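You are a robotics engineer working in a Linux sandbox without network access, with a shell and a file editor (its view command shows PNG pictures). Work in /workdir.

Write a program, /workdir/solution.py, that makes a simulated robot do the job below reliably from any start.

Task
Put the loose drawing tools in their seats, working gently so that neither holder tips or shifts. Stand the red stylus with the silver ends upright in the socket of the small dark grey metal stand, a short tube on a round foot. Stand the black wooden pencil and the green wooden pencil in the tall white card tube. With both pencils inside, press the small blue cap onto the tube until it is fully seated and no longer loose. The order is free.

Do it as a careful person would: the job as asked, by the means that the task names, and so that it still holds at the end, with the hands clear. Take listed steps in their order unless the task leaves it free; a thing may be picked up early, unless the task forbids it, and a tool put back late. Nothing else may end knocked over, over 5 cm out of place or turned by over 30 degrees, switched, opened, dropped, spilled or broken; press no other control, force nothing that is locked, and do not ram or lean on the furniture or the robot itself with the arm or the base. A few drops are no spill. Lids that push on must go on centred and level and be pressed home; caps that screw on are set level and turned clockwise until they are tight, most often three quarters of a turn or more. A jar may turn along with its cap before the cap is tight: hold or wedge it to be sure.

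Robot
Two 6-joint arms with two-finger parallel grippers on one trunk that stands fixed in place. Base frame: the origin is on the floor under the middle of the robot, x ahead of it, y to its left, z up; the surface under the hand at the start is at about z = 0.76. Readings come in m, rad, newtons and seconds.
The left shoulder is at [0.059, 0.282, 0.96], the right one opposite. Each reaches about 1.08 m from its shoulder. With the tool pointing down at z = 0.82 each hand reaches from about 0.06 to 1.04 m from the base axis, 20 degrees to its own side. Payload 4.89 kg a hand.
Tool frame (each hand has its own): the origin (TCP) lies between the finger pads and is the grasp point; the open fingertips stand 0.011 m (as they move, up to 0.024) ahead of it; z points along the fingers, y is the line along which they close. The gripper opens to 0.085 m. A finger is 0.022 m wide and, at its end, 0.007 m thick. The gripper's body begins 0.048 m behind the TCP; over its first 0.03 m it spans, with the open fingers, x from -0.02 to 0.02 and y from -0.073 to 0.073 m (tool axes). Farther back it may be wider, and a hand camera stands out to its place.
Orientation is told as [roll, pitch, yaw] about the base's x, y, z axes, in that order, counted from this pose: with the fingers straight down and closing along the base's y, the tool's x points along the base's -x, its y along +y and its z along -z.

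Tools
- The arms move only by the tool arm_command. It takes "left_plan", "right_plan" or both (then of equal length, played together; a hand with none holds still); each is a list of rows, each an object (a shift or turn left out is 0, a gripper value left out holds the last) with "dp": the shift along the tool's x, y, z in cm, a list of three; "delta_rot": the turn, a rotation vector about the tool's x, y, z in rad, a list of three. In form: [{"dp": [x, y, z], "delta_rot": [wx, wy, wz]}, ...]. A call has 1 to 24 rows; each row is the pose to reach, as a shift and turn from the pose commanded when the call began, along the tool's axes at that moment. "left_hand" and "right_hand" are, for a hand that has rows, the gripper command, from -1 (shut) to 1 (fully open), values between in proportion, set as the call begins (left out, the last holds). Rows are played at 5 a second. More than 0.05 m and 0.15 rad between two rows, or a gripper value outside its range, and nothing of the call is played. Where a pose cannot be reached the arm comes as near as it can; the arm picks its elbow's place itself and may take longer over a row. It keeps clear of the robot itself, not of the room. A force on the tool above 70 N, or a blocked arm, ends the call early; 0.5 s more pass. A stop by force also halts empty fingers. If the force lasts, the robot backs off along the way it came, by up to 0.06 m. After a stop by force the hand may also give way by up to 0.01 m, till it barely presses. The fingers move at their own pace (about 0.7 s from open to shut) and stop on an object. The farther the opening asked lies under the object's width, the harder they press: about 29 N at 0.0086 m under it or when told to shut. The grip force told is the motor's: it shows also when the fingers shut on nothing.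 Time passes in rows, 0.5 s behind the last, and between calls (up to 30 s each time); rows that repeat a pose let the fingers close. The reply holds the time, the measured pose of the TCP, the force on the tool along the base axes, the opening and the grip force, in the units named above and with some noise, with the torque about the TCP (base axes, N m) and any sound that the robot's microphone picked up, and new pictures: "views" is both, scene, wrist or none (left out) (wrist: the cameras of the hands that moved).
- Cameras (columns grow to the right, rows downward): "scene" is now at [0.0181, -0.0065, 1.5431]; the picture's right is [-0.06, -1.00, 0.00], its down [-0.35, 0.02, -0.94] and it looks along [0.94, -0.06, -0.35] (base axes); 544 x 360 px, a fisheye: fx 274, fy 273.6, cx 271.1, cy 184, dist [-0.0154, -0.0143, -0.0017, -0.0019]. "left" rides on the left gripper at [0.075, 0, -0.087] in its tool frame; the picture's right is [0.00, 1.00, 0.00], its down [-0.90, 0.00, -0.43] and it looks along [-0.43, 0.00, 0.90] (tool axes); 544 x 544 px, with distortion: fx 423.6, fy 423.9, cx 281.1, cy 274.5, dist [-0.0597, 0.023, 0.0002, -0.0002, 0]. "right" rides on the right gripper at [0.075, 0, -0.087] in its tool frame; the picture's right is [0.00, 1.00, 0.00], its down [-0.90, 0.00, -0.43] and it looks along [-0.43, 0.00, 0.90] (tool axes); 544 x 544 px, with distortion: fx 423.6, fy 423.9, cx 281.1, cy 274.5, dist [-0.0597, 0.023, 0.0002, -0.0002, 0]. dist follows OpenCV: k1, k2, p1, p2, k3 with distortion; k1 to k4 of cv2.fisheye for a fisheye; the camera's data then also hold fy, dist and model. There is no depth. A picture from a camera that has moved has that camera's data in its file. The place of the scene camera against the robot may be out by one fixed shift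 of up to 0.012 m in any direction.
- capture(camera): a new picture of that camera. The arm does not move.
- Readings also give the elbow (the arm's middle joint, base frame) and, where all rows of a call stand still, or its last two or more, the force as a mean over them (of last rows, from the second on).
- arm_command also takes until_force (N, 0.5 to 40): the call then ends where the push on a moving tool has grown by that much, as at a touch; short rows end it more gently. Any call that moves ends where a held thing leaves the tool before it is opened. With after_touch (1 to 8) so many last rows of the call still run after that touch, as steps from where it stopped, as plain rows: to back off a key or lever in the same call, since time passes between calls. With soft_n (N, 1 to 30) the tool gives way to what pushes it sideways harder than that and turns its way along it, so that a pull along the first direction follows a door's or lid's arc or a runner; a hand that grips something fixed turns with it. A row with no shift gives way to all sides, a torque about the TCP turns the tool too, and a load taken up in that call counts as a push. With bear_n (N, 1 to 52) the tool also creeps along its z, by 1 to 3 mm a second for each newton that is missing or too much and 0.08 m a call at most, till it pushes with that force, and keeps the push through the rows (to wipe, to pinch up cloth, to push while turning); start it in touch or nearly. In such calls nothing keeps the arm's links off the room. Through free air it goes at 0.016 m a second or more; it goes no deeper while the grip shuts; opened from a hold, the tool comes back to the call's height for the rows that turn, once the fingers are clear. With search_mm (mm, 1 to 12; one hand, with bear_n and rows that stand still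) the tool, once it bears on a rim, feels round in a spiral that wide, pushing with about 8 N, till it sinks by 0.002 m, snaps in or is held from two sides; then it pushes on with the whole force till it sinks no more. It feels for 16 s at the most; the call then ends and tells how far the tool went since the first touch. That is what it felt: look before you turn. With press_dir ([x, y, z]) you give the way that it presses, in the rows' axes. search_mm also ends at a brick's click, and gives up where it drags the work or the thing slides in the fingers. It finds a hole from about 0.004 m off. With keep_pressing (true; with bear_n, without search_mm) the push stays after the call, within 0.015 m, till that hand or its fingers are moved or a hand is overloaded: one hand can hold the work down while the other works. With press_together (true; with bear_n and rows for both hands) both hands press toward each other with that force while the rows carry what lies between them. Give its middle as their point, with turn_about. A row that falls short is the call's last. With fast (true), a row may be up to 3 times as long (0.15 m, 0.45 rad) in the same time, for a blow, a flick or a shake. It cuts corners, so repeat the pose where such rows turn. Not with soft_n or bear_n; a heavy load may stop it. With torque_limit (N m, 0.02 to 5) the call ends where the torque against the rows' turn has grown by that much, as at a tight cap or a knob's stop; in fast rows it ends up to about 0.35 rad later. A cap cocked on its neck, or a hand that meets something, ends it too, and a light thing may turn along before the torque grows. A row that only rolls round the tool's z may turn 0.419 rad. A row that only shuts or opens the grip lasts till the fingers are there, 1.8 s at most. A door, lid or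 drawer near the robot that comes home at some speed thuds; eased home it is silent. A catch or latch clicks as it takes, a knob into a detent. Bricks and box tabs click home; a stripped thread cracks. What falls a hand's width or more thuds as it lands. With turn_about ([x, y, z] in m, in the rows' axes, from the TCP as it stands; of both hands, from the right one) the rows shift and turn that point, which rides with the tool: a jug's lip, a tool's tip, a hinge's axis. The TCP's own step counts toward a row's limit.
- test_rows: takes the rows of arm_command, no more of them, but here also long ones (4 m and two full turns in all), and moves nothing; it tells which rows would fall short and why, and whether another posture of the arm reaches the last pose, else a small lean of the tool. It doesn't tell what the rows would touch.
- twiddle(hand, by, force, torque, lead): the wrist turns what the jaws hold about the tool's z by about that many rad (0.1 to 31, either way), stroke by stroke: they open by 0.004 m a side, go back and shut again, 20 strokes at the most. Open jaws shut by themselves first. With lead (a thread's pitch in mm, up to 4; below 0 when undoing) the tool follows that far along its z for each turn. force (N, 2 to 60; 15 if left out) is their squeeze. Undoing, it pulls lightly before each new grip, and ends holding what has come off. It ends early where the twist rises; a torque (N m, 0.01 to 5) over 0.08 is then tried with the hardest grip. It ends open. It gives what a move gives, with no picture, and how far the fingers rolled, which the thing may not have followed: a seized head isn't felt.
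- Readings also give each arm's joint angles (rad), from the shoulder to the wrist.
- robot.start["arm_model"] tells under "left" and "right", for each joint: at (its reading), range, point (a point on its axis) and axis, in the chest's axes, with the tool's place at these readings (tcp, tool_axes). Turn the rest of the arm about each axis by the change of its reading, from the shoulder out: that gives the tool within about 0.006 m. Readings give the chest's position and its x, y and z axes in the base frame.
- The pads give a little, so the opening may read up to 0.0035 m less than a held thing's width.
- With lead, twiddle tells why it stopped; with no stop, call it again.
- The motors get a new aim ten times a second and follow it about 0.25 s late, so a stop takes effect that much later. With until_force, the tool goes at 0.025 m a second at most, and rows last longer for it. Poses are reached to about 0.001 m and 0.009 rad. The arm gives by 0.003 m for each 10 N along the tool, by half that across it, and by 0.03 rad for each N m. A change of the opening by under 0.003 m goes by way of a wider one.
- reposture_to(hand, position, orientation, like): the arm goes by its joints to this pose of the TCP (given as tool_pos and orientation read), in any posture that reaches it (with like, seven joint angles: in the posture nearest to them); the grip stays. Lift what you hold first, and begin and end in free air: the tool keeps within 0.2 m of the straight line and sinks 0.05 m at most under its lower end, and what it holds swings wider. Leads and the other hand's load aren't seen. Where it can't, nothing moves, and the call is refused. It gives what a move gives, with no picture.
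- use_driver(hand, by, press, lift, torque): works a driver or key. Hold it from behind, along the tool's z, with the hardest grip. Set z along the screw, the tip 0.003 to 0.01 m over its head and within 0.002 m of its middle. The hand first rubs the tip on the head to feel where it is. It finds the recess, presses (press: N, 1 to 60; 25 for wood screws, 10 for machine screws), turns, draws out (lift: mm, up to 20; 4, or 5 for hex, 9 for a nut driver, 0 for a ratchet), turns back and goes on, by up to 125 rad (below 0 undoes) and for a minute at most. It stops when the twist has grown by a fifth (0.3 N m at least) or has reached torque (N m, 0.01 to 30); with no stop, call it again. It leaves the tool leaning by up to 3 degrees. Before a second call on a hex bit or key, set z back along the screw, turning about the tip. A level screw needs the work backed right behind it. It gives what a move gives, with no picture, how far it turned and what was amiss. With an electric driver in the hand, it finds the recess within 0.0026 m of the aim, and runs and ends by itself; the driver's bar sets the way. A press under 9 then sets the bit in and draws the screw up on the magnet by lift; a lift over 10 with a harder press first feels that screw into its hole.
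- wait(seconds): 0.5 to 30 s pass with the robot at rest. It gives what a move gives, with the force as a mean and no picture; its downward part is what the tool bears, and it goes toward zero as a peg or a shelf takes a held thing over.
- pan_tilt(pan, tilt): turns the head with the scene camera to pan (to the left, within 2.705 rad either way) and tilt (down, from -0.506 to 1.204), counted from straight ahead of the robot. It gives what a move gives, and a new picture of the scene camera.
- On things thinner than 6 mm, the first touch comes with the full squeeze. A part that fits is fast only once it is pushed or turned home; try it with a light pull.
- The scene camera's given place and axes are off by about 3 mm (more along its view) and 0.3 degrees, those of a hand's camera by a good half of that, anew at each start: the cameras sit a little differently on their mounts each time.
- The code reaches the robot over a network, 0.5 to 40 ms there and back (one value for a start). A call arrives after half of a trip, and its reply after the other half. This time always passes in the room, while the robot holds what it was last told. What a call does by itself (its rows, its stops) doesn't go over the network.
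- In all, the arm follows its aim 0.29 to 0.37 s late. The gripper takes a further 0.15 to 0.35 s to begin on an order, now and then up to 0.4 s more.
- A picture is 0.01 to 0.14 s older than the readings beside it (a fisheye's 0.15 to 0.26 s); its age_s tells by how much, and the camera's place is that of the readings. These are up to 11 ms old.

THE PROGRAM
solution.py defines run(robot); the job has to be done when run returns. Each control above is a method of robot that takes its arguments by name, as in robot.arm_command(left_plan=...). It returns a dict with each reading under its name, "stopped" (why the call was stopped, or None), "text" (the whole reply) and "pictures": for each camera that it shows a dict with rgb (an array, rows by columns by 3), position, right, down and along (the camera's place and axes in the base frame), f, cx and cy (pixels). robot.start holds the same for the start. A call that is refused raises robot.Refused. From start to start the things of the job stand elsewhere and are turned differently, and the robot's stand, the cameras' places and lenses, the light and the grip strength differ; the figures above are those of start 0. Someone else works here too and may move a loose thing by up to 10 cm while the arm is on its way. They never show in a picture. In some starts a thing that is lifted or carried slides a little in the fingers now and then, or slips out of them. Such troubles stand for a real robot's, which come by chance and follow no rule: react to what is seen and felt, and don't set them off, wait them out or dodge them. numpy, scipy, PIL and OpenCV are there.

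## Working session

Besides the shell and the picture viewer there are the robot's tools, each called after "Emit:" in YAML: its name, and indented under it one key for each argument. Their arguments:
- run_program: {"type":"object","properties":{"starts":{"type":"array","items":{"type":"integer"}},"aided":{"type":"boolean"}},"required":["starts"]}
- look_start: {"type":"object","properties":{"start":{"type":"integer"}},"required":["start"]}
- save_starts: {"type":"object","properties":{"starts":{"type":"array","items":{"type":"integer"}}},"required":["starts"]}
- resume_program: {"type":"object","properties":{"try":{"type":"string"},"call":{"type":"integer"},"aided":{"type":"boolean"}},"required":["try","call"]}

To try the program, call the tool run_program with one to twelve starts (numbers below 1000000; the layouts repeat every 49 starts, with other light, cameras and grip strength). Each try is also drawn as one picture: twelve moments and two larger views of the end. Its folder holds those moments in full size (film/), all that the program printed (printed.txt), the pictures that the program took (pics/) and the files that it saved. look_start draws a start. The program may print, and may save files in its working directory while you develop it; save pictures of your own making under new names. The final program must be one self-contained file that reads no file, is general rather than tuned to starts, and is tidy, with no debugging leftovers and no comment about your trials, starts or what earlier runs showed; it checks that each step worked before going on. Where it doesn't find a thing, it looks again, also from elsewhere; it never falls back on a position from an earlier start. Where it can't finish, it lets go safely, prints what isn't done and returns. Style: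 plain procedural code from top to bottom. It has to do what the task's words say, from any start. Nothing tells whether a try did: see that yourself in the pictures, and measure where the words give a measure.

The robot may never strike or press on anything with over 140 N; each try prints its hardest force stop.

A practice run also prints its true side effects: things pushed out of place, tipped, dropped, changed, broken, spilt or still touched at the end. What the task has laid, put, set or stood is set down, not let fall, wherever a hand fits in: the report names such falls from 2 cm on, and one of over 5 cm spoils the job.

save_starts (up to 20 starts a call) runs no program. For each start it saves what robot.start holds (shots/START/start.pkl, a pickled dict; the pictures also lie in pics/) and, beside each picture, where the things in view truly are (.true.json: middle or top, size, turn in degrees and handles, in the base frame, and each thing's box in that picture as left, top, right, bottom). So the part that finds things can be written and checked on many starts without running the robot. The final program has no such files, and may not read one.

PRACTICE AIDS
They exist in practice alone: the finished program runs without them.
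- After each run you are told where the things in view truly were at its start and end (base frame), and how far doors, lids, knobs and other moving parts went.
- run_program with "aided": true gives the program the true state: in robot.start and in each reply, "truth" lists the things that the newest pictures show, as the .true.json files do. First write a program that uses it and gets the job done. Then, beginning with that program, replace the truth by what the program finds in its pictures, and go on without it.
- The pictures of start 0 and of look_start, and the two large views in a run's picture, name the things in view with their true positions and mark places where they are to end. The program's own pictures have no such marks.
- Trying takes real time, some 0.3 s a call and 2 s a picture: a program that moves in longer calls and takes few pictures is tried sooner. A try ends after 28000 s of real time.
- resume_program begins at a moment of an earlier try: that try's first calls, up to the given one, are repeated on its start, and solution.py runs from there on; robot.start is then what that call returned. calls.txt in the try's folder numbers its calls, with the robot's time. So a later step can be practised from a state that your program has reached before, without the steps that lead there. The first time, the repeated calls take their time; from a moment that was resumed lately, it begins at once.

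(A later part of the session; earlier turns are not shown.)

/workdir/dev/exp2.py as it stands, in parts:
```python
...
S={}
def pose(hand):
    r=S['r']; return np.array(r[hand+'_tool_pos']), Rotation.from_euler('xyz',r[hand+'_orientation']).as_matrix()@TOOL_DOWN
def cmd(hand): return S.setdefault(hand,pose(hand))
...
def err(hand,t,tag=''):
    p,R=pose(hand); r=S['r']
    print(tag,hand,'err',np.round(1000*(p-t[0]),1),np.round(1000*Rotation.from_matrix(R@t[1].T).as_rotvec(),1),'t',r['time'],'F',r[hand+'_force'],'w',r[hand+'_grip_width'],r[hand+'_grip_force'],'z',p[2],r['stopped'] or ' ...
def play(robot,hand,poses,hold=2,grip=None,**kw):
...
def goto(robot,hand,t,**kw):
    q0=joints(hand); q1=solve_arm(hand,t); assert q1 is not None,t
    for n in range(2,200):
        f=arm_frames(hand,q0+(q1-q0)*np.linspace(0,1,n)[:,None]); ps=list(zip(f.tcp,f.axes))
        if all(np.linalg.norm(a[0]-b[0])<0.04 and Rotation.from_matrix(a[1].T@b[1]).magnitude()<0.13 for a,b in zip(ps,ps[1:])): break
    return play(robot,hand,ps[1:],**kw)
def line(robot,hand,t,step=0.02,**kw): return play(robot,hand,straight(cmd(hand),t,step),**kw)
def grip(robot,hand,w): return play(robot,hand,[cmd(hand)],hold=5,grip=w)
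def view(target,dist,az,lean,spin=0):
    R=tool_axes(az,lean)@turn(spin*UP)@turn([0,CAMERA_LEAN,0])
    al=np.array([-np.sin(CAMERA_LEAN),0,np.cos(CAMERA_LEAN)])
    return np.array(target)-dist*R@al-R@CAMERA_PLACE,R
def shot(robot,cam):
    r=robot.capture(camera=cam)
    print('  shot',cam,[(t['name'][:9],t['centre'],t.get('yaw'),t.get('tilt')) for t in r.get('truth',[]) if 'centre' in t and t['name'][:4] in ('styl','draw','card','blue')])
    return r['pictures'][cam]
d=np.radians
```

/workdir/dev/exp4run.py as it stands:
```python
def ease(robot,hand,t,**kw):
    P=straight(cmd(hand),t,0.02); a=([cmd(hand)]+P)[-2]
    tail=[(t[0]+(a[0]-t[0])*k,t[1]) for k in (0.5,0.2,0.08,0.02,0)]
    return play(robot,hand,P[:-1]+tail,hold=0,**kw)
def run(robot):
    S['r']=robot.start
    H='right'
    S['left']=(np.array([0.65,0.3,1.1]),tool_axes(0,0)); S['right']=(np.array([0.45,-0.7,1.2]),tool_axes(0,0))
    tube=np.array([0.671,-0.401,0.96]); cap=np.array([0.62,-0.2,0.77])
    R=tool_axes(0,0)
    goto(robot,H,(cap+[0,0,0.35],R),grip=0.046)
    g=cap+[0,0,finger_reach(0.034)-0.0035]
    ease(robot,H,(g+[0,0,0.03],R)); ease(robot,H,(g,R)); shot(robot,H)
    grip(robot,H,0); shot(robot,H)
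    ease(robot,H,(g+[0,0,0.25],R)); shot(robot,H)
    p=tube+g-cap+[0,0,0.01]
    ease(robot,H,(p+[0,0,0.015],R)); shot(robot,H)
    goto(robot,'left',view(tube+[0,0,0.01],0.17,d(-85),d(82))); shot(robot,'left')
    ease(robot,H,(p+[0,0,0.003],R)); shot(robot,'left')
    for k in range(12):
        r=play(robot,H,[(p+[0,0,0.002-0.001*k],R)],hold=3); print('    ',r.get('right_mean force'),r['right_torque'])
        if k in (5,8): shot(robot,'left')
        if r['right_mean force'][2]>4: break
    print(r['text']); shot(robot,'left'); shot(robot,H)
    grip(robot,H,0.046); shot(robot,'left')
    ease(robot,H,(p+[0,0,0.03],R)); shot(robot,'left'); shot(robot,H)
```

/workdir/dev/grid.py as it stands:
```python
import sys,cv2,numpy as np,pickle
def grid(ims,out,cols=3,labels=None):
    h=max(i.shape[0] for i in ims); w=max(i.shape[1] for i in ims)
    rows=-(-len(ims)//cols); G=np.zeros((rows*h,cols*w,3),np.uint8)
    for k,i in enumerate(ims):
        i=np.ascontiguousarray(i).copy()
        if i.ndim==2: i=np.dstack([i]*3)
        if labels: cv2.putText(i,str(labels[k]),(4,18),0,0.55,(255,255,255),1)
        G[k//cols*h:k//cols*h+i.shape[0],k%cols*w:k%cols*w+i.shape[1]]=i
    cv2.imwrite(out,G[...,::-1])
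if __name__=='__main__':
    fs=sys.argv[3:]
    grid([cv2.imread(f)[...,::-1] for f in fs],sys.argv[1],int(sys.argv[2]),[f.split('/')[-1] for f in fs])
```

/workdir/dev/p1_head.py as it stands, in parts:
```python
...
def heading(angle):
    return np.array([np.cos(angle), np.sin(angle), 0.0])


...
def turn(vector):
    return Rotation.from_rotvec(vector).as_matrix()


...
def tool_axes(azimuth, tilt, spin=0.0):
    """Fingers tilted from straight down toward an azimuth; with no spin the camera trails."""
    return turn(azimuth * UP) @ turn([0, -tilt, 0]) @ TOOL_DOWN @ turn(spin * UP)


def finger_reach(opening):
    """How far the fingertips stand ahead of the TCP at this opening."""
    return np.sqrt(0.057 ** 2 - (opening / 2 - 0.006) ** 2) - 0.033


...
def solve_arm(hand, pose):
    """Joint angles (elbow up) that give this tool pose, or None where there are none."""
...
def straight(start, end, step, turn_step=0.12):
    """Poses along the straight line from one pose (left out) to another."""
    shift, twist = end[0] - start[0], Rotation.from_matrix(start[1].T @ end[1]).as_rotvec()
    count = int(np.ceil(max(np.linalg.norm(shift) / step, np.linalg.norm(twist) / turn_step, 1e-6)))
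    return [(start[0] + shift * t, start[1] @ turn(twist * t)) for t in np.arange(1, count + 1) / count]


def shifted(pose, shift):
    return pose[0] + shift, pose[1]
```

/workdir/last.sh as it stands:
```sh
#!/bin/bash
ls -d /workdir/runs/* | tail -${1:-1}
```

Emit:
resume_program:
  try: "006_start8"
  call: 52
  aided: true

```text
start 8: the program ran to its end; ended at 148 s after 28 calls; force stops 0; side effects: none; picture: runs/007_start8/film.png
truly, at the start (base frame, m): stylus middle [0.625, -0.032, 0.765], turned 160.0 degrees; stylus stand top [0.692, 0.112, 0.768], turned -179.0 degrees; drawing pencil middle [0.826, 0.201, 0.764], turned -104.0 degrees; pencil tube top [0.671, -0.401, 0.764], turned -90.0 degrees; drawing pencil middle [0.755, 0.5, 0.764], turned -107.0 degrees; card tube middle [0.671, -0.401, 0.86], turned -90.0 degrees; blue cap middle [0.62, -0.2, 0.765], turned -90.0 degrees; stylus stand middle [0.692, 0.112, 0.785], turned -179.0 degrees
truly, at the end (base frame, m): stylus middle [0.625, -0.032, 0.765], turned 160.0 degrees; drawing pencil middle [0.674, -0.406, 0.85], turned 174.0 degrees; pencil tube top [0.671, -0.401, 0.764], turned -90.0 degrees; card tube middle [0.671, -0.401, 0.86], turned -90.0 degrees; blue cap middle [0.671, -0.401, 0.962], turned -89.0 degrees; computer mouse middle [0.875, -0.36, 0.779], turned 6.0 degrees; memory card middle [0.942, -0.465, 0.761], turned -20.0 degrees
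truly, parts that move: left ctrl key slides from 0 (shut) to 1 (open) mm: -0 at the start, -0 to -0 on the way, -0 at the end; fn key slides from 0 (shut) to 1 (open) mm: -0 at the start, -0 to -0 on the way, -0 at the end; left shift key slides from 0 (shut) to 1 (open) mm: -0 at the start, -0 to -0 on the way, -0 at the end; left alt key slides from 0 (shut) to 1 (open) mm: -0 at the start, -0 to -0 on the way, -0 at the end; caps lock key slides from 0 (shut) to 1 (open) mm: -0 at the start, -0 to -0 on the way, -0 at the end
, 0.85], 174.0, 87), ('drawing p', [0.667, -0.399, 0.85], 10.0, 92), ('card tube', [0.671, -0.401, 0.86], -90.0, 0), ('blue cap', [0.67, -0.401, 0.966], -90.0, 0)]
time: 143.3
left_tool_pos: [0.6685, -0.3465, 1.0053]
left_orientation: [0.0, -0.986, -1.487]
left_force: [-0.8, 0.9, -3.1]
left_mean force: [-0.71, 1.09, -4.6]
left_torque: [0.0, 0.06, -0.02]
left_grip_width: 0.0249
left_grip_force: 0.1
left_joint angles: [0.599, 1.012, 0.0, 0.857, 2.63, 0.867, -0.597]
left_elbow: [0.3514, 0.2117, 1.1835]
right_tool_pos: [0.6714, -0.4009, 0.9894]
right_orientation: [-0.002, 0.0, -0.009]
right_force: [1.2, -0.7, 4.3]
right_mean force: [0.62, -0.85, 4.72]
right_torque: [0.24, -0.03, -0.03]
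right_grip_width: 0.0343
right_grip_force: 32.6
right_joint angles: [-0.188, 0.307, 0.0, 1.613, 1.92, 1.573, -0.18]
right_elbow: [0.1858, -0.4353, 1.3632]
right joints allow a turn about the tool's z of: [3.142, -2.793]
chest position: [-0.0002, 0.0, 0.96]
chest axes: [[1.0, 0.0, 0.0], [0.0, 1.0, 0.0], [0.0, 0.0, 1.0]]
head pan, tilt: [0.021, 0.682]
  shot left [('stylus', [0.625, -0.032, 0.765], 160.0, 3), ('drawing p', [0.674, -0.406, 0.85], 174.0, 87), ('drawing p', [0.667, -0.399, 0.85], 10.0, 92), ('card tube', [0.671, -0.401, 0.86], -90.0, 0), ('blue cap', [0.67, -0.401, 0.966], -90.0, 0)]
  shot right [('stylus', [0.625, -0.032, 0.765], 160.0, 3), ('drawing p', [0.674, -0.406, 0.85], 174.0, 87), ('drawing p', [0.667, -0.399, 0.85], 10.0, 92), ('card tube', [0.671, -0.401, 0.86], -90.0, 0), ('blue cap', [0.67, -0.401, 0.966], -90.0, 0)]
 right err [ 0.6 -0.8  4.6] [  3.  -2. -10.] t 146.4 F [-0.4, -1.9, 1.1] w 0.0457 0.0 z 0.991  []
  shot left [('stylus', [0.625, -0.032, 0.765], 160.0, 3), ('drawing p', [0.674, -0.406, 0.85], 174.0, 87), ('drawing p', [0.667, -0.399, 0.85], 10.0, 92), ('card tube', [0.671, -0.401, 0.86], -90.0, 0), ('blue cap', [0.671, -0.401, 0.962], -89.0, 19)]
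 right err [ 1.5 -0.4  1.4] [-5. -2. -2.] t 148.2 F [-0.1, 0.0, -0.3] w 0.0461 0.0 z 1.0208  []
  shot left [('stylus', [0.625, -0.032, 0.765], 160.0, 3), ('drawing p', [0.674, -0.406, 0.85], 174.0, 87), ('drawing p', [0.667, -0.399, 0.85], 10.0, 92), ('card tube', [0.671, -0.401, 0.86], -90.0, 0), ('blue cap', [0.671, -0.401, 0.962], -89.0, 19)]
  shot right [('stylus', [0.625, -0.032, 0.765], 160.0, 3), ('drawing p', [0.674, -0.406, 0.85], 174.0, 87), ('drawing p', [0.667, -0.399, 0.85], 10.0, 92), ('card tube', [0.671, -0.401, 0.86], -90.0, 0), ('blue cap', [0.671, -0.401, 0.962], -89.0, 19)]
```

```bash
cd /workdir; cut -c1-330 $(./last.sh)/printed.txt | grep -v "^left_\|^right_\|^chest\|^head" | sed "s/\[('stylus.*('card/('card/"; ls $(./last.sh)/pics/*.png | xargs -n1 basename | tr '\n' ' '
```

```text
 right err [1.8 2.1 1.1] [-9.  2. -7.] t 112.3 F [-0.4, -0.3, -1.1] w 0.0464 0.0 z 1.1211  []
 right err [-0.3  0.8 -0.5] [-9.  2. -7.] t 116.9 F [0.0, 0.2, -0.2] w 0.0464 0.1 z 0.8189  []
 right err [ 1.7  1.  -0.8] [-9.  2. -7.] t 118.7 F [-0.1, -0.1, 0.4] w 0.0464 0.0 z 0.7886  []
  shot right ('card tube', [0.671, -0.401, 0.86], -90.0, 0), ('blue cap', [0.62, -0.2, 0.765], -90.0, 0), ('stylus st', [0.692, 0.112, 0.785], -179.0, 0)]
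 right err [ 1.6  1.  -0.6] [-9.  2. -7.] t 120.9 F [-0.2, -1.0, -0.1] w 0.0343 33.3 z 0.7888  []
  shot right ('card tube', [0.671, -0.401, 0.86], -90.0, 0), ('blue cap', [0.62, -0.199, 0.765], -90.0, 0), ('stylus st', [0.692, 0.112, 0.785], -179.0, 0)]
 right err [2.9 1.4 0.5] [-9.  2. -7.] t 124.9 F [0.3, -1.3, 0.5] w 0.0343 32.9 z 1.0399  []
  shot right ('card tube', [0.671, -0.401, 0.86], -90.0, 0), ('blue cap', [0.621, -0.199, 1.016], -90.0, 0), ('stylus st', [0.692, 0.112, 0.785], -179.0, 0)]
 right err [0.5 1.1 0.8] [-9.  2. -7.] t 128.5 F [-0.9, 0.0, 0.8] w 0.0343 32.7 z 1.0052  []
  shot right ('card tube', [0.671, -0.401, 0.86], -90.0, 0), ('blue cap', [0.67, -0.4, 0.982], -90.0, 0), ('stylus st', [0.692, 0.112, 0.785], -179.0, 0)]
 left err [ 2.4  0.5 -2.2] [-0.3 -1.7 -3. ] t 133.4 F [-0.8, -1.3, -0.2] w 0.0249 0.0 z 1.0061  []
  shot left ('card tube', [0.671, -0.401, 0.86], -90.0, 0), ('blue cap', [0.67, -0.4, 0.982], -90.0, 0)]
 right err [0.8 0.4 1. ] [-9.  2. -7.] t 135.0 F [0.2, -0.2, -0.1] w 0.0343 32.8 z 0.9934  []
  shot left ('card tube', [0.671, -0.401, 0.86], -90.0, 0), ('blue cap', [0.67, -0.401, 0.97], -90.0, 0)]
 right err [0.8 0.4 2. ] [-9.  2. -7.] t 136.4 F [0.5, 0.2, 1.5] w 0.0343 33.2 z 0.9934  []
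     [0.16, 0.01, -0.07] [-0.01, -0.02, -0.01]
 right err [0.8 0.2 1. ] [-9.  2. -7.] t 137.8 F [0.4, -0.3, -0.4] w 0.0343 32.9 z 0.9914  []
     [0.12, -0.04, -0.09] [0.01, -0.02, 0.01]
 right err [0.7 0.2 1.1] [-7.  2. -7.] t 139.2 F [-0.4, -0.8, 0.9] w 0.0343 32.8 z 0.9905  []
     [0.06, -0.07, 0.8] [0.06, -0.02, 0.01]
 right err [0.7 0.3 1.4] [-3.  0. -7.] t 140.6 F [-0.1, -1.2, 2.8] w 0.0343 33.2 z 0.9898  []
     [-0.18, -0.59, 3.0] [0.17, -0.02, 0.01]
 right err [0.9 0.3 2.1] [-2.  0. -7.] t 141.9 F [-0.8, -1.3, 4.2] w 0.0343 32.8 z 0.9895  []
     [-0.31, -0.68, 4.0] [0.24, -0.03, 0.01]
 right err [0.4 0.1 3. ] [-2.  0. -9.] t 143.3 F [1.2, -0.7, 4.3] w 0.0343 32.6 z 0.9894  []
     [0.62, -0.85, 4.72] [0.24, -0.03, -0.03]
  shot left ('card tube', [0.671, -0.401, 0.86], -90.0, 0), ('blue cap', [0.67, -0.401, 0.966], -90.0, 0)]
time: 143.3
right joints allow a turn about the tool's z of: [3.142, -2.793]
  shot left ('card tube', [0.671, -0.401, 0.86], -90.0, 0), ('blue cap', [0.67, -0.401, 0.966], -90.0, 0)]
  shot right ('card tube', [0.671, -0.401, 0.86], -90.0, 0), ('blue cap', [0.67, -0.401, 0.966], -90.0, 0)]
 right err [ 0.6 -0.8  4.6] [  3.  -2. -10.] t 146.4 F [-0.4, -1.9, 1.1] w 0.0457 0.0 z 0.991  []
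  shot left ('card tube', [0.671, -0.401, 0.86], -90.0, 0), ('blue cap', [0.671, -0.401, 0.962], -89.0, 19)]
 right err [ 1.5 -0.4  1.4] [-5. -2. -2.] t 148.2 F [-0.1, 0.0, -0.3] w 0.0461 0.0 z 1.0208  []
  shot left ('card tube', [0.671, -0.401, 0.86], -90.0, 0), ('blue cap', [0.671, -0.401, 0.962], -89.0, 19)]
  shot right ('card tube', [0.671, -0.401, 0.86], -90.0, 0), ('blue cap', [0.671, -0.401, 0.962], -89.0, 19)]
074_right.png 076_right.png 078_right.png 081_right.png 083_left.png 085_left.png 093_left.png 094_left.png 095_right.png 098_left.png 100_left.png 101_right.png 
```

```bash
cd /workdir; python3 - <<'E'
import cv2,sys; sys.path.insert(0,'dev')
from grid import grid
P='runs/007_start8/pics/'
g=lambda im:(255*(im/255.)**0.6).astype('uint8')
ims=[];names=['076_right','081_right','083_left','094_left','100_left','101_right']
for n in names:
    im=cv2.imread(P+n+'.png')[...,::-1]
    ims.append(g(cv2.resize(im[170:400,165:395],None,fx=2,fy=2,interpolation=cv2.INTER_CUBIC)))
grid(ims,'viz/a.png',3,names)
E
```

```text
(no output)
```

View /workdir/viz/a.png

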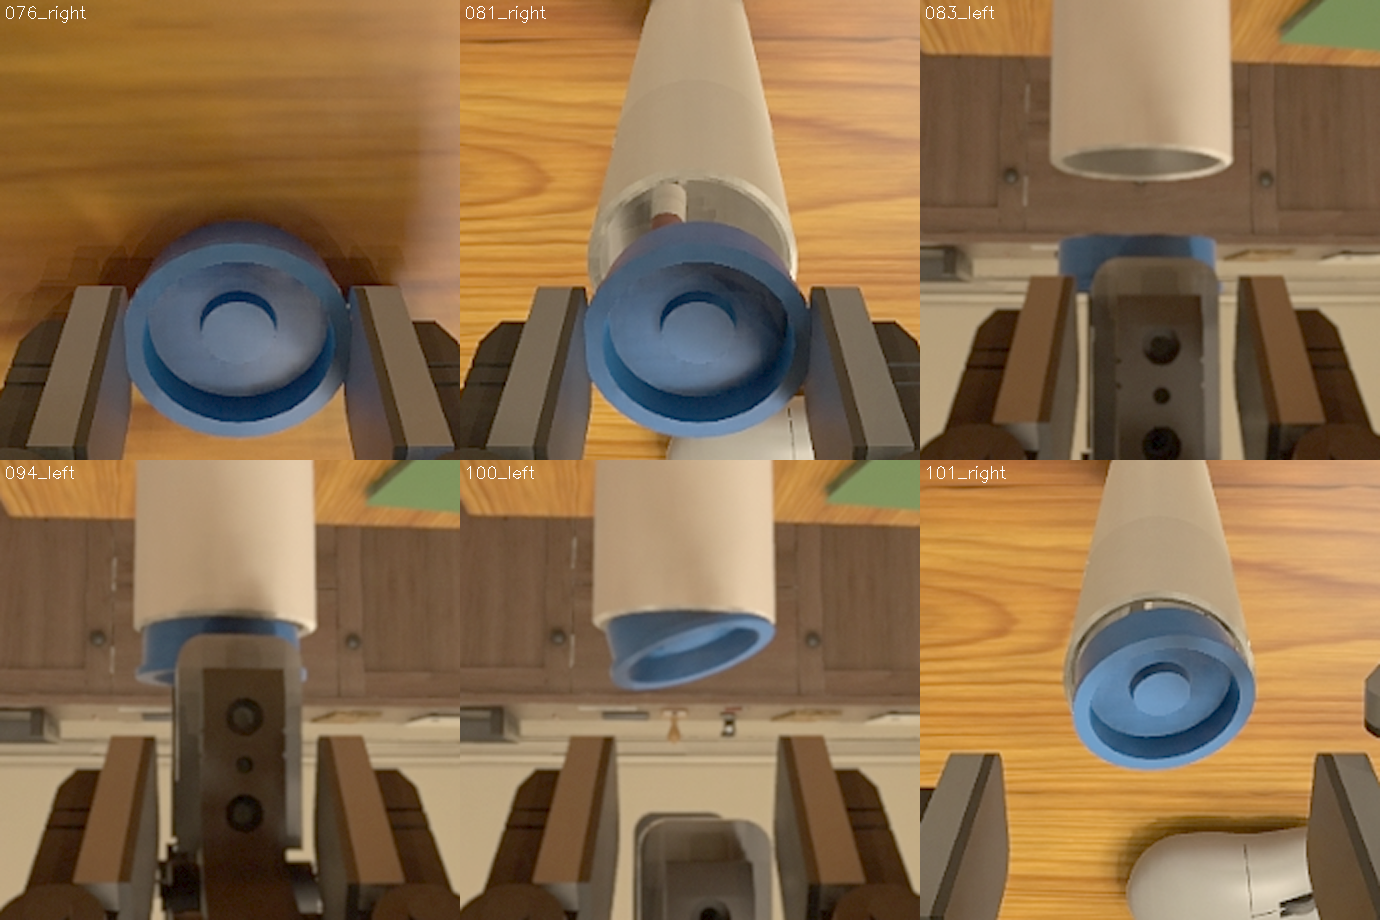

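```bash
cd /workdir/dev; python3 - <<'E'
s=open('exp4run.py').read()
s=s.replace("0.17,d(-85),d(82)","0.22,d(-60),d(86)").replace("-0.0035]","-0.003]")
s=s.replace("    print(r['text']); shot","    shot")
s+="""    grip(robot,H,0.022)
    p=tube+[0,0,finger_reach(0.022)+0.01]
    ease(robot,H,(p,R))
    for k in range(20):
        r=play(robot,H,[(p+[0,0,-0.002-0.001*k],R)],hold=3); print('    ',r.get('right_mean force'),r['right_torque'],[l for l in r['text'].split('\\n') if not l.startswith(('left','right','chest','head','time'))])
        if k in (5,8,11): shot(robot,'left')
        if r['right_mean force'][2]>25: break
    shot(robot,'left')
    ease(robot,H,(p+[0,0,0.03],R)); shot(robot,'left'); shot(robot,H)
"""
open('exp4run.py','w').write(s)
E
cat p1_head.py exp2.py exp4run.py > ../solution.py
```

```text
(no output)
```

Emit:
resume_program:
  try: "006_start8"
  call: 52
  aided: true

```text
start 8: the program ran to its end; ended at 182 s after 57 calls; force stops 0; side effects: none; picture: runs/008_start8/film.png
truly, at the start (base frame, m): stylus middle [0.625, -0.032, 0.765], turned 160.0 degrees; stylus stand top [0.692, 0.112, 0.768], turned -179.0 degrees; drawing pencil middle [0.826, 0.201, 0.764], turned -104.0 degrees; pencil tube top [0.671, -0.401, 0.764], turned -90.0 degrees; drawing pencil middle [0.755, 0.5, 0.764], turned -107.0 degrees; card tube middle [0.671, -0.401, 0.86], turned -90.0 degrees; blue cap middle [0.62, -0.2, 0.765], turned -90.0 degrees; stylus stand middle [0.692, 0.112, 0.785], turned -179.0 degrees
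truly, at the end (base frame, m): stylus middle [0.625, -0.032, 0.765], turned 160.0 degrees; stylus stand top [0.692, 0.112, 0.768], turned -179.0 degrees; pencil tube top [0.672, -0.402, 0.764], turned -90.0 degrees; card tube middle [0.672, -0.402, 0.86], turned -90.0 degrees; blue cap middle [0.672, -0.402, 0.957], turned -90.0 degrees; computer mouse middle [0.875, -0.36, 0.779], turned 6.0 degrees; memory card middle [0.942, -0.465, 0.761], turned -20.0 degrees
0.09, 4.74] [0.0, 0.0, -0.05] []
  shot left [('stylus', [0.625, -0.032, 0.765], 160.0, 3), ('card tube', [0.671, -0.402, 0.86], -90.0, 0), ('blue cap', [0.672, -0.402, 0.958], -90.0, 0)]
 right err [1.  0.8 4.2] [-7.  2. -7.] t 165.5 F [-1.3, -0.9, 4.2] w 0.0225 0.1 z 0.987  []
     [-0.22, 0.45, 4.37] [0.03, -0.01, -0.07] []
 right err [1.3 0.9 5.1] [-9.  0. -7.] t 166.9 F [-0.3, 0.1, 6.6] w 0.0225 0.3 z 0.9869  []
     [-0.29, 0.1, 6.54] [0.02, 0.04, 0.0] []
 right err [1.7 0.9 6. ] [-9.  0. -7.] t 168.2 F [-1.5, 0.0, 8.2] w 0.0225 0.2 z 0.9868  []
     [-0.67, 0.08, 8.81] [0.03, 0.0, 0.01] []
  shot left [('stylus', [0.625, -0.032, 0.765], 160.0, 3), ('card tube', [0.672, -0.401, 0.86], -90.0, 0), ('blue cap', [0.672, -0.402, 0.958], -90.0, 0)]
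 right err [1.3 1.2 6.1] [-7.  0. -7.] t 169.7 F [0.2, 0.4, 11.2] w 0.0225 0.6 z 0.9859  [('heard', 'snap')]
     [-0.46, 0.29, 10.59] [0.08, 0.04, 0.02] ['heard: snap']
 right err [1.8 1.4 7. ] [-9. -1. -7.] t 171.1 F [-0.8, -0.9, 12.9] w 0.0225 0.3 z 0.9858  []
     [-0.52, 0.39, 13.13] [0.08, 0.07, -0.01] []
 right err [1.4 1.4 8. ] [-9. -1. -7.] t 172.4 F [-1.0, 0.5, 15.4] w 0.0227 0.9 z 0.9858  []
     [-0.88, 0.2, 15.01] [0.06, 0.05, 0.01] []
 right err [2.  1.4 9.1] [-9. -1. -7.] t 173.8 F [-0.4, -0.7, 15.1] w 0.0227 1.2 z 0.9859  []
     [-0.57, -0.01, 15.31] [0.03, 0.04, -0.01] []
 right err [ 1.7  1.5 10. ] [-9. -3. -7.] t 175.2 F [-1.3, -0.8, 16.9] w 0.0227 0.7 z 0.9858  []
     [-0.49, 0.24, 17.16] [0.04, 0.06, -0.03] []
 right err [ 1.5  1.5 11. ] [-9. -3. -7.] t 176.6 F [0.0, 0.1, 19.6] w 0.0227 1.8 z 0.9858  []
     [-0.44, 0.23, 19.44] [0.0, 0.05, -0.03] []
 right err [ 2.3  1.6 11.9] [-9. -3. -7.] t 178.0 F [-1.2, 0.2, 21.4] w 0.0227 1.9 z 0.9857  []
     [-0.97, -0.01, 21.09] [0.05, 0.09, -0.04] []
 right err [ 1.7  1.4 11.8] [-7. -9. -7.] t 180.1 F [-1.0, 0.7, 22.1] w 0.0233 2.3 z 0.9846  []
     [-1.35, 1.02, 23.53] [-0.06, -0.01, 0.01] []
  shot left [('stylus', [0.625, -0.032, 0.765], 160.0, 3), ('card tube', [0.672, -0.404, 0.86], -90.0, 1), ('blue cap', [0.672, -0.407, 0.957], -90.0, 1)]
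 right err [-0.5  0.7  0.9] [-4. -1. -5.] t 182.1 F [-0.3, -0.3, -0.3] w 0.0211 0.1 z 1.0247  []
  shot left [('stylus', [0.625, -0.032, 0.765], 160.0, 3), ('card tube', [0.672, -0.402, 0.86], -90.0, 0), ('blue cap', [0.672, -0.402, 0.957], -90.0, 0)]
  shot right [('stylus', [0.625, -0.032, 0.765], 160.0, 3), ('card tube', [0.672, -0.402, 0.86], -90.0, 0), ('blue cap', [0.672, -0.402, 0.957], -90.0, 0)]
```

```bash
cd /workdir; cut -c1-330 $(./last.sh)/printed.txt | sed "s/\[('stylus.*('card/('card/; s/, ('stylus st.*//" | tail -n +12 | cut -c1-170; ls $(./last.sh)/pics/*.png | xargs -n1 basename | tr '\n' ' '
```

```text
  shot left ('card tube', [0.671, -0.401, 0.86], -90.0, 0), ('blue cap', [0.67, -0.4, 0.982], -90.0, 0)]
 right err [1.1 0.2 1.4] [-9.  2. -7.] t 134.7 F [0.2, 0.1, 0.0] w 0.0345 32.0 z 0.9943  []
  shot left ('card tube', [0.671, -0.401, 0.86], -90.0, 0), ('blue cap', [0.67, -0.401, 0.97], -90.0, 0)]
 right err [1.  1.3 1.6] [-9.  2. -7.] t 136.1 F [0.0, -0.1, -0.2] w 0.0345 33.1 z 0.9935  []
     [-0.18, -0.09, 0.17] [-0.04, -0.02, -0.01]
 right err [0.9 0.9 1.6] [-9.  2. -7.] t 137.5 F [-0.1, -0.1, 0.3] w 0.0345 33.3 z 0.9925  []
     [-0.19, 0.05, -0.01] [-0.02, 0.0, -0.01]
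 right err [ 0.  -0.1  0.2] [-9.  2. -7.] t 138.9 F [0.2, -0.3, -0.4] w 0.0345 32.6 z 0.9901  []
     [-0.15, -0.08, 0.01] [0.01, -0.01, 0.0]
 right err [ 1.  -0.   0.5] [-9.  3. -7.] t 140.3 F [0.7, -0.1, 1.5] w 0.0345 32.7 z 0.9894  []
     [-0.3, 0.04, 1.24] [-0.03, 0.0, -0.01]
 right err [ 0.9 -0.   1.4] [-9.  3. -7.] t 141.7 F [0.2, -0.3, 3.0] w 0.0345 33.0 z 0.9893  []
     [-0.19, -0.03, 2.44] [-0.03, 0.04, 0.01]
 right err [0.9 0.1 2.1] [-9.  3. -7.] t 143.1 F [1.1, 0.0, 4.9] w 0.0345 32.8 z 0.989  []
     [-0.35, -0.24, 4.24] [0.0, 0.04, 0.02]
  shot left ('card tube', [0.671, -0.401, 0.86], -90.0, 0), ('blue cap', [0.67, -0.401, 0.965], -90.0, 1)]
  shot left ('card tube', [0.671, -0.401, 0.86], -90.0, 0), ('blue cap', [0.67, -0.401, 0.965], -90.0, 1)]
  shot right ('card tube', [0.671, -0.401, 0.86], -90.0, 0), ('blue cap', [0.67, -0.401, 0.965], -90.0, 1)]
 right err [0.9 0.2 2.3] [-9.  2. -7.] t 145.7 F [-0.2, 0.3, 0.2] w 0.046 0.0 z 0.9892  []
  shot left ('card tube', [0.671, -0.401, 0.86], -90.0, 0), ('blue cap', [0.671, -0.401, 0.958], -90.0, 0)]
 right err [1.1 0.1 1.6] [-9.  2. -7.] t 147.5 F [0.2, -0.8, -0.8] w 0.046 0.1 z 1.0215  []
  shot left ('card tube', [0.671, -0.401, 0.86], -90.0, 0), ('blue cap', [0.671, -0.401, 0.958], -90.0, 0)]
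  shot right ('card tube', [0.671, -0.401, 0.86], -90.0, 0), ('blue cap', [0.671, -0.401, 0.958], -90.0, 0)]
 right err [1.1 0.1 1.5] [-9.  2. -7.] t 149.8 F [-0.4, -0.8, -0.1] w 0.0225 0.0 z 1.0214  []
 right err [0.8 0.4 2.3] [-9.  2. -7.] t 151.6 F [-0.1, -0.3, -0.6] w 0.0225 0.0 z 0.9961  []
 right err [0.8 1.4 2. ] [-9.  2. -7.] t 152.9 F [0.0, -1.2, 0.4] w 0.0225 0.0 z 0.9938  []
     [0.24, -0.15, -0.13] [-0.01, 0.05, 0.02] []
 right err [0.8 0.5 2.1] [-9.  2. -7.] t 154.3 F [-0.5, -0.4, 0.1] w 0.0225 0.0 z 0.9929  []
     [0.1, 0.07, 0.33] [-0.01, 0.02, 0.01] []
 right err [0.8 0.4 2.1] [-9.  2. -7.] t 155.7 F [-1.2, 0.4, 0.3] w 0.0225 0.1 z 0.9919  []
     [-0.02, 0.09, 0.17] [0.0, 0.0, 0.0] []
 right err [1.3 1.6 0.8] [-9.  2. -7.] t 157.1 F [0.0, 0.2, 0.3] w 0.0225 0.0 z 0.9896  []
     [0.06, 0.11, -0.09] [-0.05, 0.01, -0.03] []
 right err [0.8 1.4 0.7] [-9.  2. -7.] t 158.5 F [-0.4, 0.1, -0.2] w 0.0225 0.0 z 0.9885  []
     [-0.16, -0.13, -0.29] [0.01, -0.01, 0.01] []
 right err [1.  1.5 0.9] [-9.  2. -7.] t 159.9 F [-1.0, 0.6, -0.8] w 0.0225 0.0 z 0.9877  []
     [-0.12, -0.05, -0.13] [0.0, 0.03, -0.01] []
  shot left ('card tube', [0.671, -0.401, 0.86], -90.0, 0), ('blue cap', [0.671, -0.401, 0.958], -90.0, 0)]
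 right err [-0.1  1.5  1.3] [-9.  2. -7.] t 161.3 F [-0.3, 0.2, 1.5] w 0.0225 0.0 z 0.9871  []
     [0.12, 0.21, 1.1] [-0.04, 0.0, 0.04] []
 right err [1.  1.8 2.4] [-9.  2. -7.] t 162.7 F [0.0, 0.2, 2.5] w 0.0225 0.1 z 0.9872  []
     [-0.15, 0.13, 2.53] [-0.02, -0.01, 0.01] []
 right err [1.  0.8 3.2] [-7.  2. -7.] t 164.1 F [-0.6, 0.9, 4.6] w 0.0225 0.1 z 0.987  []
     [-0.41, 0.09, 4.74] [0.0, 0.0, -0.05] []
  shot left ('card tube', [0.671, -0.402, 0.86], -90.0, 0), ('blue cap', [0.672, -0.402, 0.958], -90.0, 0)]
 right err [1.  0.8 4.2] [-7.  2. -7.] t 165.5 F [-1.3, -0.9, 4.2] w 0.0225 0.1 z 0.987  []
     [-0.22, 0.45, 4.37] [0.03, -0.01, -0.07] []
 right err [1.3 0.9 5.1] [-9.  0. -7.] t 166.9 F [-0.3, 0.1, 6.6] w 0.0225 0.3 z 0.9869  []
     [-0.29, 0.1, 6.54] [0.02, 0.04, 0.0] []
 right err [1.7 0.9 6. ] [-9.  0. -7.] t 168.2 F [-1.5, 0.0, 8.2] w 0.0225 0.2 z 0.9868  []
     [-0.67, 0.08, 8.81] [0.03, 0.0, 0.01] []
  shot left ('card tube', [0.672, -0.401, 0.86], -90.0, 0), ('blue cap', [0.672, -0.402, 0.958], -90.0, 0)]
 right err [1.3 1.2 6.1] [-7.  0. -7.] t 169.7 F [0.2, 0.4, 11.2] w 0.0225 0.6 z 0.9859  [('heard', 'snap')]
     [-0.46, 0.29, 10.59] [0.08, 0.04, 0.02] ['heard: snap']
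 right err [1.8 1.4 7. ] [-9. -1. -7.] t 171.1 F [-0.8, -0.9, 12.9] w 0.0225 0.3 z 0.9858  []
     [-0.52, 0.39, 13.13] [0.08, 0.07, -0.01] []
 right err [1.4 1.4 8. ] [-9. -1. -7.] t 172.4 F [-1.0, 0.5, 15.4] w 0.0227 0.9 z 0.9858  []
     [-0.88, 0.2, 15.01] [0.06, 0.05, 0.01] []
 right err [2.  1.4 9.1] [-9. -1. -7.] t 173.8 F [-0.4, -0.7, 15.1] w 0.0227 1.2 z 0.9859  []
     [-0.57, -0.01, 15.31] [0.03, 0.04, -0.01] []
 right err [ 1.7  1.5 10. ] [-9. -3. -7.] t 175.2 F [-1.3, -0.8, 16.9] w 0.0227 0.7 z 0.9858  []
     [-0.49, 0.24, 17.16] [0.04, 0.06, -0.03] []
 right err [ 1.5  1.5 11. ] [-9. -3. -7.] t 176.6 F [0.0, 0.1, 19.6] w 0.0227 1.8 z 0.9858  []
     [-0.44, 0.23, 19.44] [0.0, 0.05, -0.03] []
 right err [ 2.3  1.6 11.9] [-9. -3. -7.] t 178.0 F [-1.2, 0.2, 21.4] w 0.0227 1.9 z 0.9857  []
     [-0.97, -0.01, 21.09] [0.05, 0.09, -0.04] []
 right err [ 1.7  1.4 11.8] [-7. -9. -7.] t 180.1 F [-1.0, 0.7, 22.1] w 0.0233 2.3 z 0.9846  []
     [-1.35, 1.02, 23.53] [-0.06, -0.01, 0.01] []
  shot left ('card tube', [0.672, -0.404, 0.86], -90.0, 1), ('blue cap', [0.672, -0.407, 0.957], -90.0, 1)]
 right err [-0.5  0.7  0.9] [-4. -1. -5.] t 182.1 F [-0.3, -0.3, -0.3] w 0.0211 0.1 z 1.0247  []
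  shot left ('card tube', [0.672, -0.402, 0.86], -90.0, 0), ('blue cap', [0.672, -0.402, 0.957], -90.0, 0)]
  shot right ('card tube', [0.672, -0.402, 0.86], -90.0, 0), ('blue cap', [0.672, -0.402, 0.957], -90.0, 0)]
075_right.png 077_right.png 079_right.png 082_right.png 084_left.png 086_left.png 094_left.png 095_left.png 096_right.png 099_left.png 101_left.png 102_right.png 112_left.png 117_left.png 121_left.png 131_left.png 134_left.png 135_right.png 
```

```bash
cd /workdir/dev; cat > exp5run.py <<'E'
def ease(robot,hand,t,**kw):
    P=straight(cmd(hand),t,0.02); a=([cmd(hand)]+P)[-2]
    tail=[(t[0]+(a[0]-t[0])*k,t[1]) for k in (0.5,0.2,0.08,0.02,0)]
    return play(robot,hand,P[:-1]+tail,hold=0,**kw)
def run(robot):
    S['r']=robot.start
    H='right'
    S['left']=(np.array([0.65,0.3,1.1]),tool_axes(0,0)); S['right']=(np.array([0.45,-0.7,1.2]),tool_axes(0,0))
    tube=np.array([0.671,-0.401,0.96]); cap=np.array([0.62,-0.2,0.77])
    R=tool_axes(0,d(20))
    goto(robot,H,(cap+[0,0,0.35],R),grip=0.046)
    g=cap+[-0.002,0,-0.004]-R@[0.011,0,finger_reach(0.034)]
    ease(robot,H,(g+[0,0,0.03],R)); ease(robot,H,(g,R)); shot(robot,H)
    grip(robot,H,0); shot(robot,H)
    pm,Rm=pose(H); c=Rm.T@(cap-[0,0,0.01]-pm); c[1]=0
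    ease(robot,H,(g+[0,0,0.25],R)); shot(robot,H)
    tube=tube+[0,0.001,0]
    def at(fw,z,t):
        RR=turn([0,-t,0])@Rm
        return tube+[-fw,0,z]-RR@c,RR
    ease(robot,H,at(-0.003,0.02,d(15))); shot(robot,H)
    goto(robot,'left',view(tube+[0,0,0.01],0.22,d(-60),d(86)))
    ease(robot,H,at(-0.003,0.0015,d(15))); shot(robot,'left')
    line(robot,H,at(0.001,0.0013,d(15)),step=0.001); shot(robot,'left')
    for t in (10,5,0):
        line(robot,H,at(0.0012,-0.0028+0.016*np.sin(d(t)),d(t)),step=0.0005); shot(robot,'left')
    line(robot,H,at(0,-0.0042,0),step=0.0005); shot(robot,'left')
    grip(robot,H,0.046); shot(robot,'left')
    ease(robot,H,shifted(cmd(H),[0,0,0.02]))
    grip(robot,H,0.022)
    p=tube+[0,0,0.008]-R@[0.011,0,finger_reach(0.022)]
    ease(robot,H,(p,R))
    r=line(robot,H,(p-[0,0,0.016],R),step=0.0008,until_force=13); print(r['text'][-300:]); shot(robot,'left')
    S['r']=robot.wait(seconds=0.5); err(H,cmd(H))
    ease(robot,H,(p+[0,0,0.03],R)); shot(robot,'left')
    goto(robot,'left',(np.array([0.6,0.1,1.1]),tool_axes(0,0)))
    goto(robot,'right',(np.array([0.5,-0.4,1.15]),tool_axes(0,0)))
    H='left'
    u=heading(d(-20)); tip=np.array([0.625,-0.032,0.7645])+0.061*u
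    R=tool_axes(d(-20),d(45),np.pi)
    g=tip-0.066*u; g[2]=0.7608; g=g-R@[-0.011,0,0.024]
    goto(robot,H,(g+[0,0,0.08],R),grip=0.028); shot(robot,H)
    ease(robot,H,(g+[0,0,0.01],R)); line(robot,H,(g,R),step=0.002,until_force=4); grip(robot,H,0); shot(robot,H)
    pm,Rm=pose(H); tt=Rm.T@(tip-pm); tt[1]=0
    ease(robot,H,(g+[0,0,0.15],R)); shot(robot,H)
    R=tool_axes(d(-25),d(45)); stand=np.array([0.692,0.112,0.81])
    p=stand-R@tt
    goto(robot,H,(p+[0,0,0.06],R)); ease(robot,H,(p+[0,0,0.012],R)); shot(robot,H)
    goto(robot,'right',view(stand+[0,0,0.02],0.25,d(65),d(50))); shot(robot,'right')
    line(robot,H,(p-[0,0,0.035],R),step=0.003,until_force=4); shot(robot,'right')
    line(robot,H,(p-[0,0,0.046],R),step=0.001,until_force=4); shot(robot,'right')
    grip(robot,H,0.03); shot(robot,'right')
    ease(robot,H,shifted(cmd(H),-0.06*R[:,2])); shot(robot,'right'); shot(robot,H)
E
cat p1_head.py exp2.py exp5run.py > ../solution.py; python3 -c "
exec(open('p1_head.py').read()); exec(open('exp2.py').read())
print(solve_arm('left',(np.array([0.62,-0.03,0.79]),tool_axes(d(-20),d(45),np.pi))), solve_arm('right',view([0.692,0.112,0.83],0.25,d(65),d(50))))"
```

```text
[ 0.53360736  0.82270684  1.89870554  3.49824831  1.70091434 -3.01035894] [ 0.37537791  0.52378187  1.57230128  2.41653656  1.28040241 -0.71183112]
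```

Emit:
resume_program:
  try: "006_start8"
  call: 52
  aided: true

```text
start 8: the program ran to its end; ended at 207 s after 59 calls; force stops 0; side effects: none; picture: runs/009_start8/film.png
truly, at the start (base frame, m): stylus middle [0.625, -0.032, 0.765], turned 160.0 degrees; stylus stand top [0.692, 0.112, 0.768], turned -179.0 degrees; drawing pencil middle [0.826, 0.201, 0.764], turned -104.0 degrees; pencil tube top [0.671, -0.401, 0.764], turned -90.0 degrees; drawing pencil middle [0.755, 0.5, 0.764], turned -107.0 degrees; card tube middle [0.671, -0.401, 0.86], turned -90.0 degrees; blue cap middle [0.62, -0.2, 0.765], turned -90.0 degrees; stylus stand middle [0.692, 0.112, 0.785], turned -179.0 degrees
truly, at the end (base frame, m): stylus middle [0.695, 0.116, 0.829], turned 45.0 degrees; stylus stand top [0.692, 0.112, 0.768], turned -179.0 degrees; pencil tube top [0.671, -0.401, 0.764], turned -90.0 degrees; card tube middle [0.671, -0.401, 0.86], turned -90.0 degrees; stylus stand middle [0.692, 0.112, 0.785], turned -179.0 degrees; blue cap middle [0.671, -0.401, 0.957], turned -90.0 degrees
truly, parts that move: trackpad slides from 0 (shut) to 1 (open) mm: -0 at the start, -0 to -0 on the way, -0 at the end
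] w 0.0088 32.8 z 0.9353  []
  shot left [('stylus', [0.626, -0.034, 0.915], 160.0, 0), ('card tube', [0.671, -0.401, 0.86], -90.0, 0), ('stylus st', [0.692, 0.112, 0.785], -179.0, 0), ('blue cap', [0.671, -0.401, 0.957], -90.0, 0)]
 left err [ 0.5 -0.  -0.4] [-4.3  2.4  0.4] t 190.2 F [0.2, 0.0, -0.3] w 0.0088 33.2 z 0.9459  []
 left err [-0.4  1.1 -0.5] [-4.3  2.4  0.4] t 192.2 F [-0.2, 0.8, 0.2] w 0.0088 32.7 z 0.8978  []
  shot left [('stylus', [0.692, 0.115, 0.882], 42.0, 90), ('card tube', [0.671, -0.401, 0.86], -90.0, 0), ('stylus st', [0.692, 0.112, 0.785], -179.0, 0), ('blue cap', [0.671, -0.401, 0.957], -90.0, 0)]
 right err [ 3.   0.5 -2.4] [-3.8  3.8 -5.6] t 196.2 F [0.4, -0.9, -0.1] w 0.0226 0.1 z 0.9404  []
  shot right [('stylus', [0.693, 0.115, 0.882], 41.0, 90), ('card tube', [0.671, -0.401, 0.86], -90.0, 0), ('stylus st', [0.692, 0.112, 0.785], -179.0, 0), ('blue cap', [0.671, -0.401, 0.957], -90.0, 0)]
 left err [ 0.9 -0.4 -0.9] [-4.3  2.4 -1.6] t 200.4 F [-0.3, 0.0, -0.3] w 0.0088 32.7 z 0.8504  []
  shot right [('stylus', [0.694, 0.114, 0.835], 40.0, 90), ('card tube', [0.671, -0.401, 0.86], -90.0, 0), ('stylus st', [0.692, 0.112, 0.785], -179.0, 0), ('blue cap', [0.671, -0.401, 0.957], -90.0, 0)]
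 left err [0.6 0.7 4.2] [-5.2  0.6  0.4] t 203.1 F [0.7, -0.7, 0.8] w 0.0088 32.7 z 0.8445 stopped in row 11 (left hand): the force on the tool changed by as much as was asked; the commanded pose now lies on the row's line, as far along as the tool got []
  shot right [('stylus', [0.694, 0.114, 0.829], 40.0, 90), ('card tube', [0.671, -0.401, 0.86], -90.0, 0), ('stylus st', [0.692, 0.112, 0.785], -179.0, 0), ('blue cap', [0.671, -0.401, 0.957], -90.0, 0)]
 left err [0.6 0.7 0. ] [-5.2  0.6  0.4] t 205.3 F [-1.2, -0.4, 0.2] w 0.0306 0.0 z 0.8445  []
  shot right [('stylus', [0.695, 0.116, 0.829], 45.0, 89), ('card tube', [0.671, -0.401, 0.86], -90.0, 0), ('stylus st', [0.692, 0.112, 0.785], -179.0, 0), ('blue cap', [0.671, -0.401, 0.957], -90.0, 0)]
 left err [ 0.9  0.2 -0.9] [-5.2  0.6  0.4] t 207.4 F [-0.8, 0.5, 0.8] w 0.0306 0.0 z 0.886  []
  shot right [('stylus', [0.695, 0.116, 0.829], 45.0, 89), ('card tube', [0.671, -0.401, 0.86], -90.0, 0), ('stylus st', [0.692, 0.112, 0.785], -179.0, 0), ('blue cap', [0.671, -0.401, 0.957], -90.0, 0)]
  shot left [('stylus', [0.695, 0.116, 0.829], 45.0, 89), ('card tube', [0.671, -0.401, 0.86], -90.0, 0), ('stylus st', [0.692, 0.112, 0.785], -179.0, 0), ('blue cap', [0.671, -0.401, 0.957], -90.0, 0)]
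```

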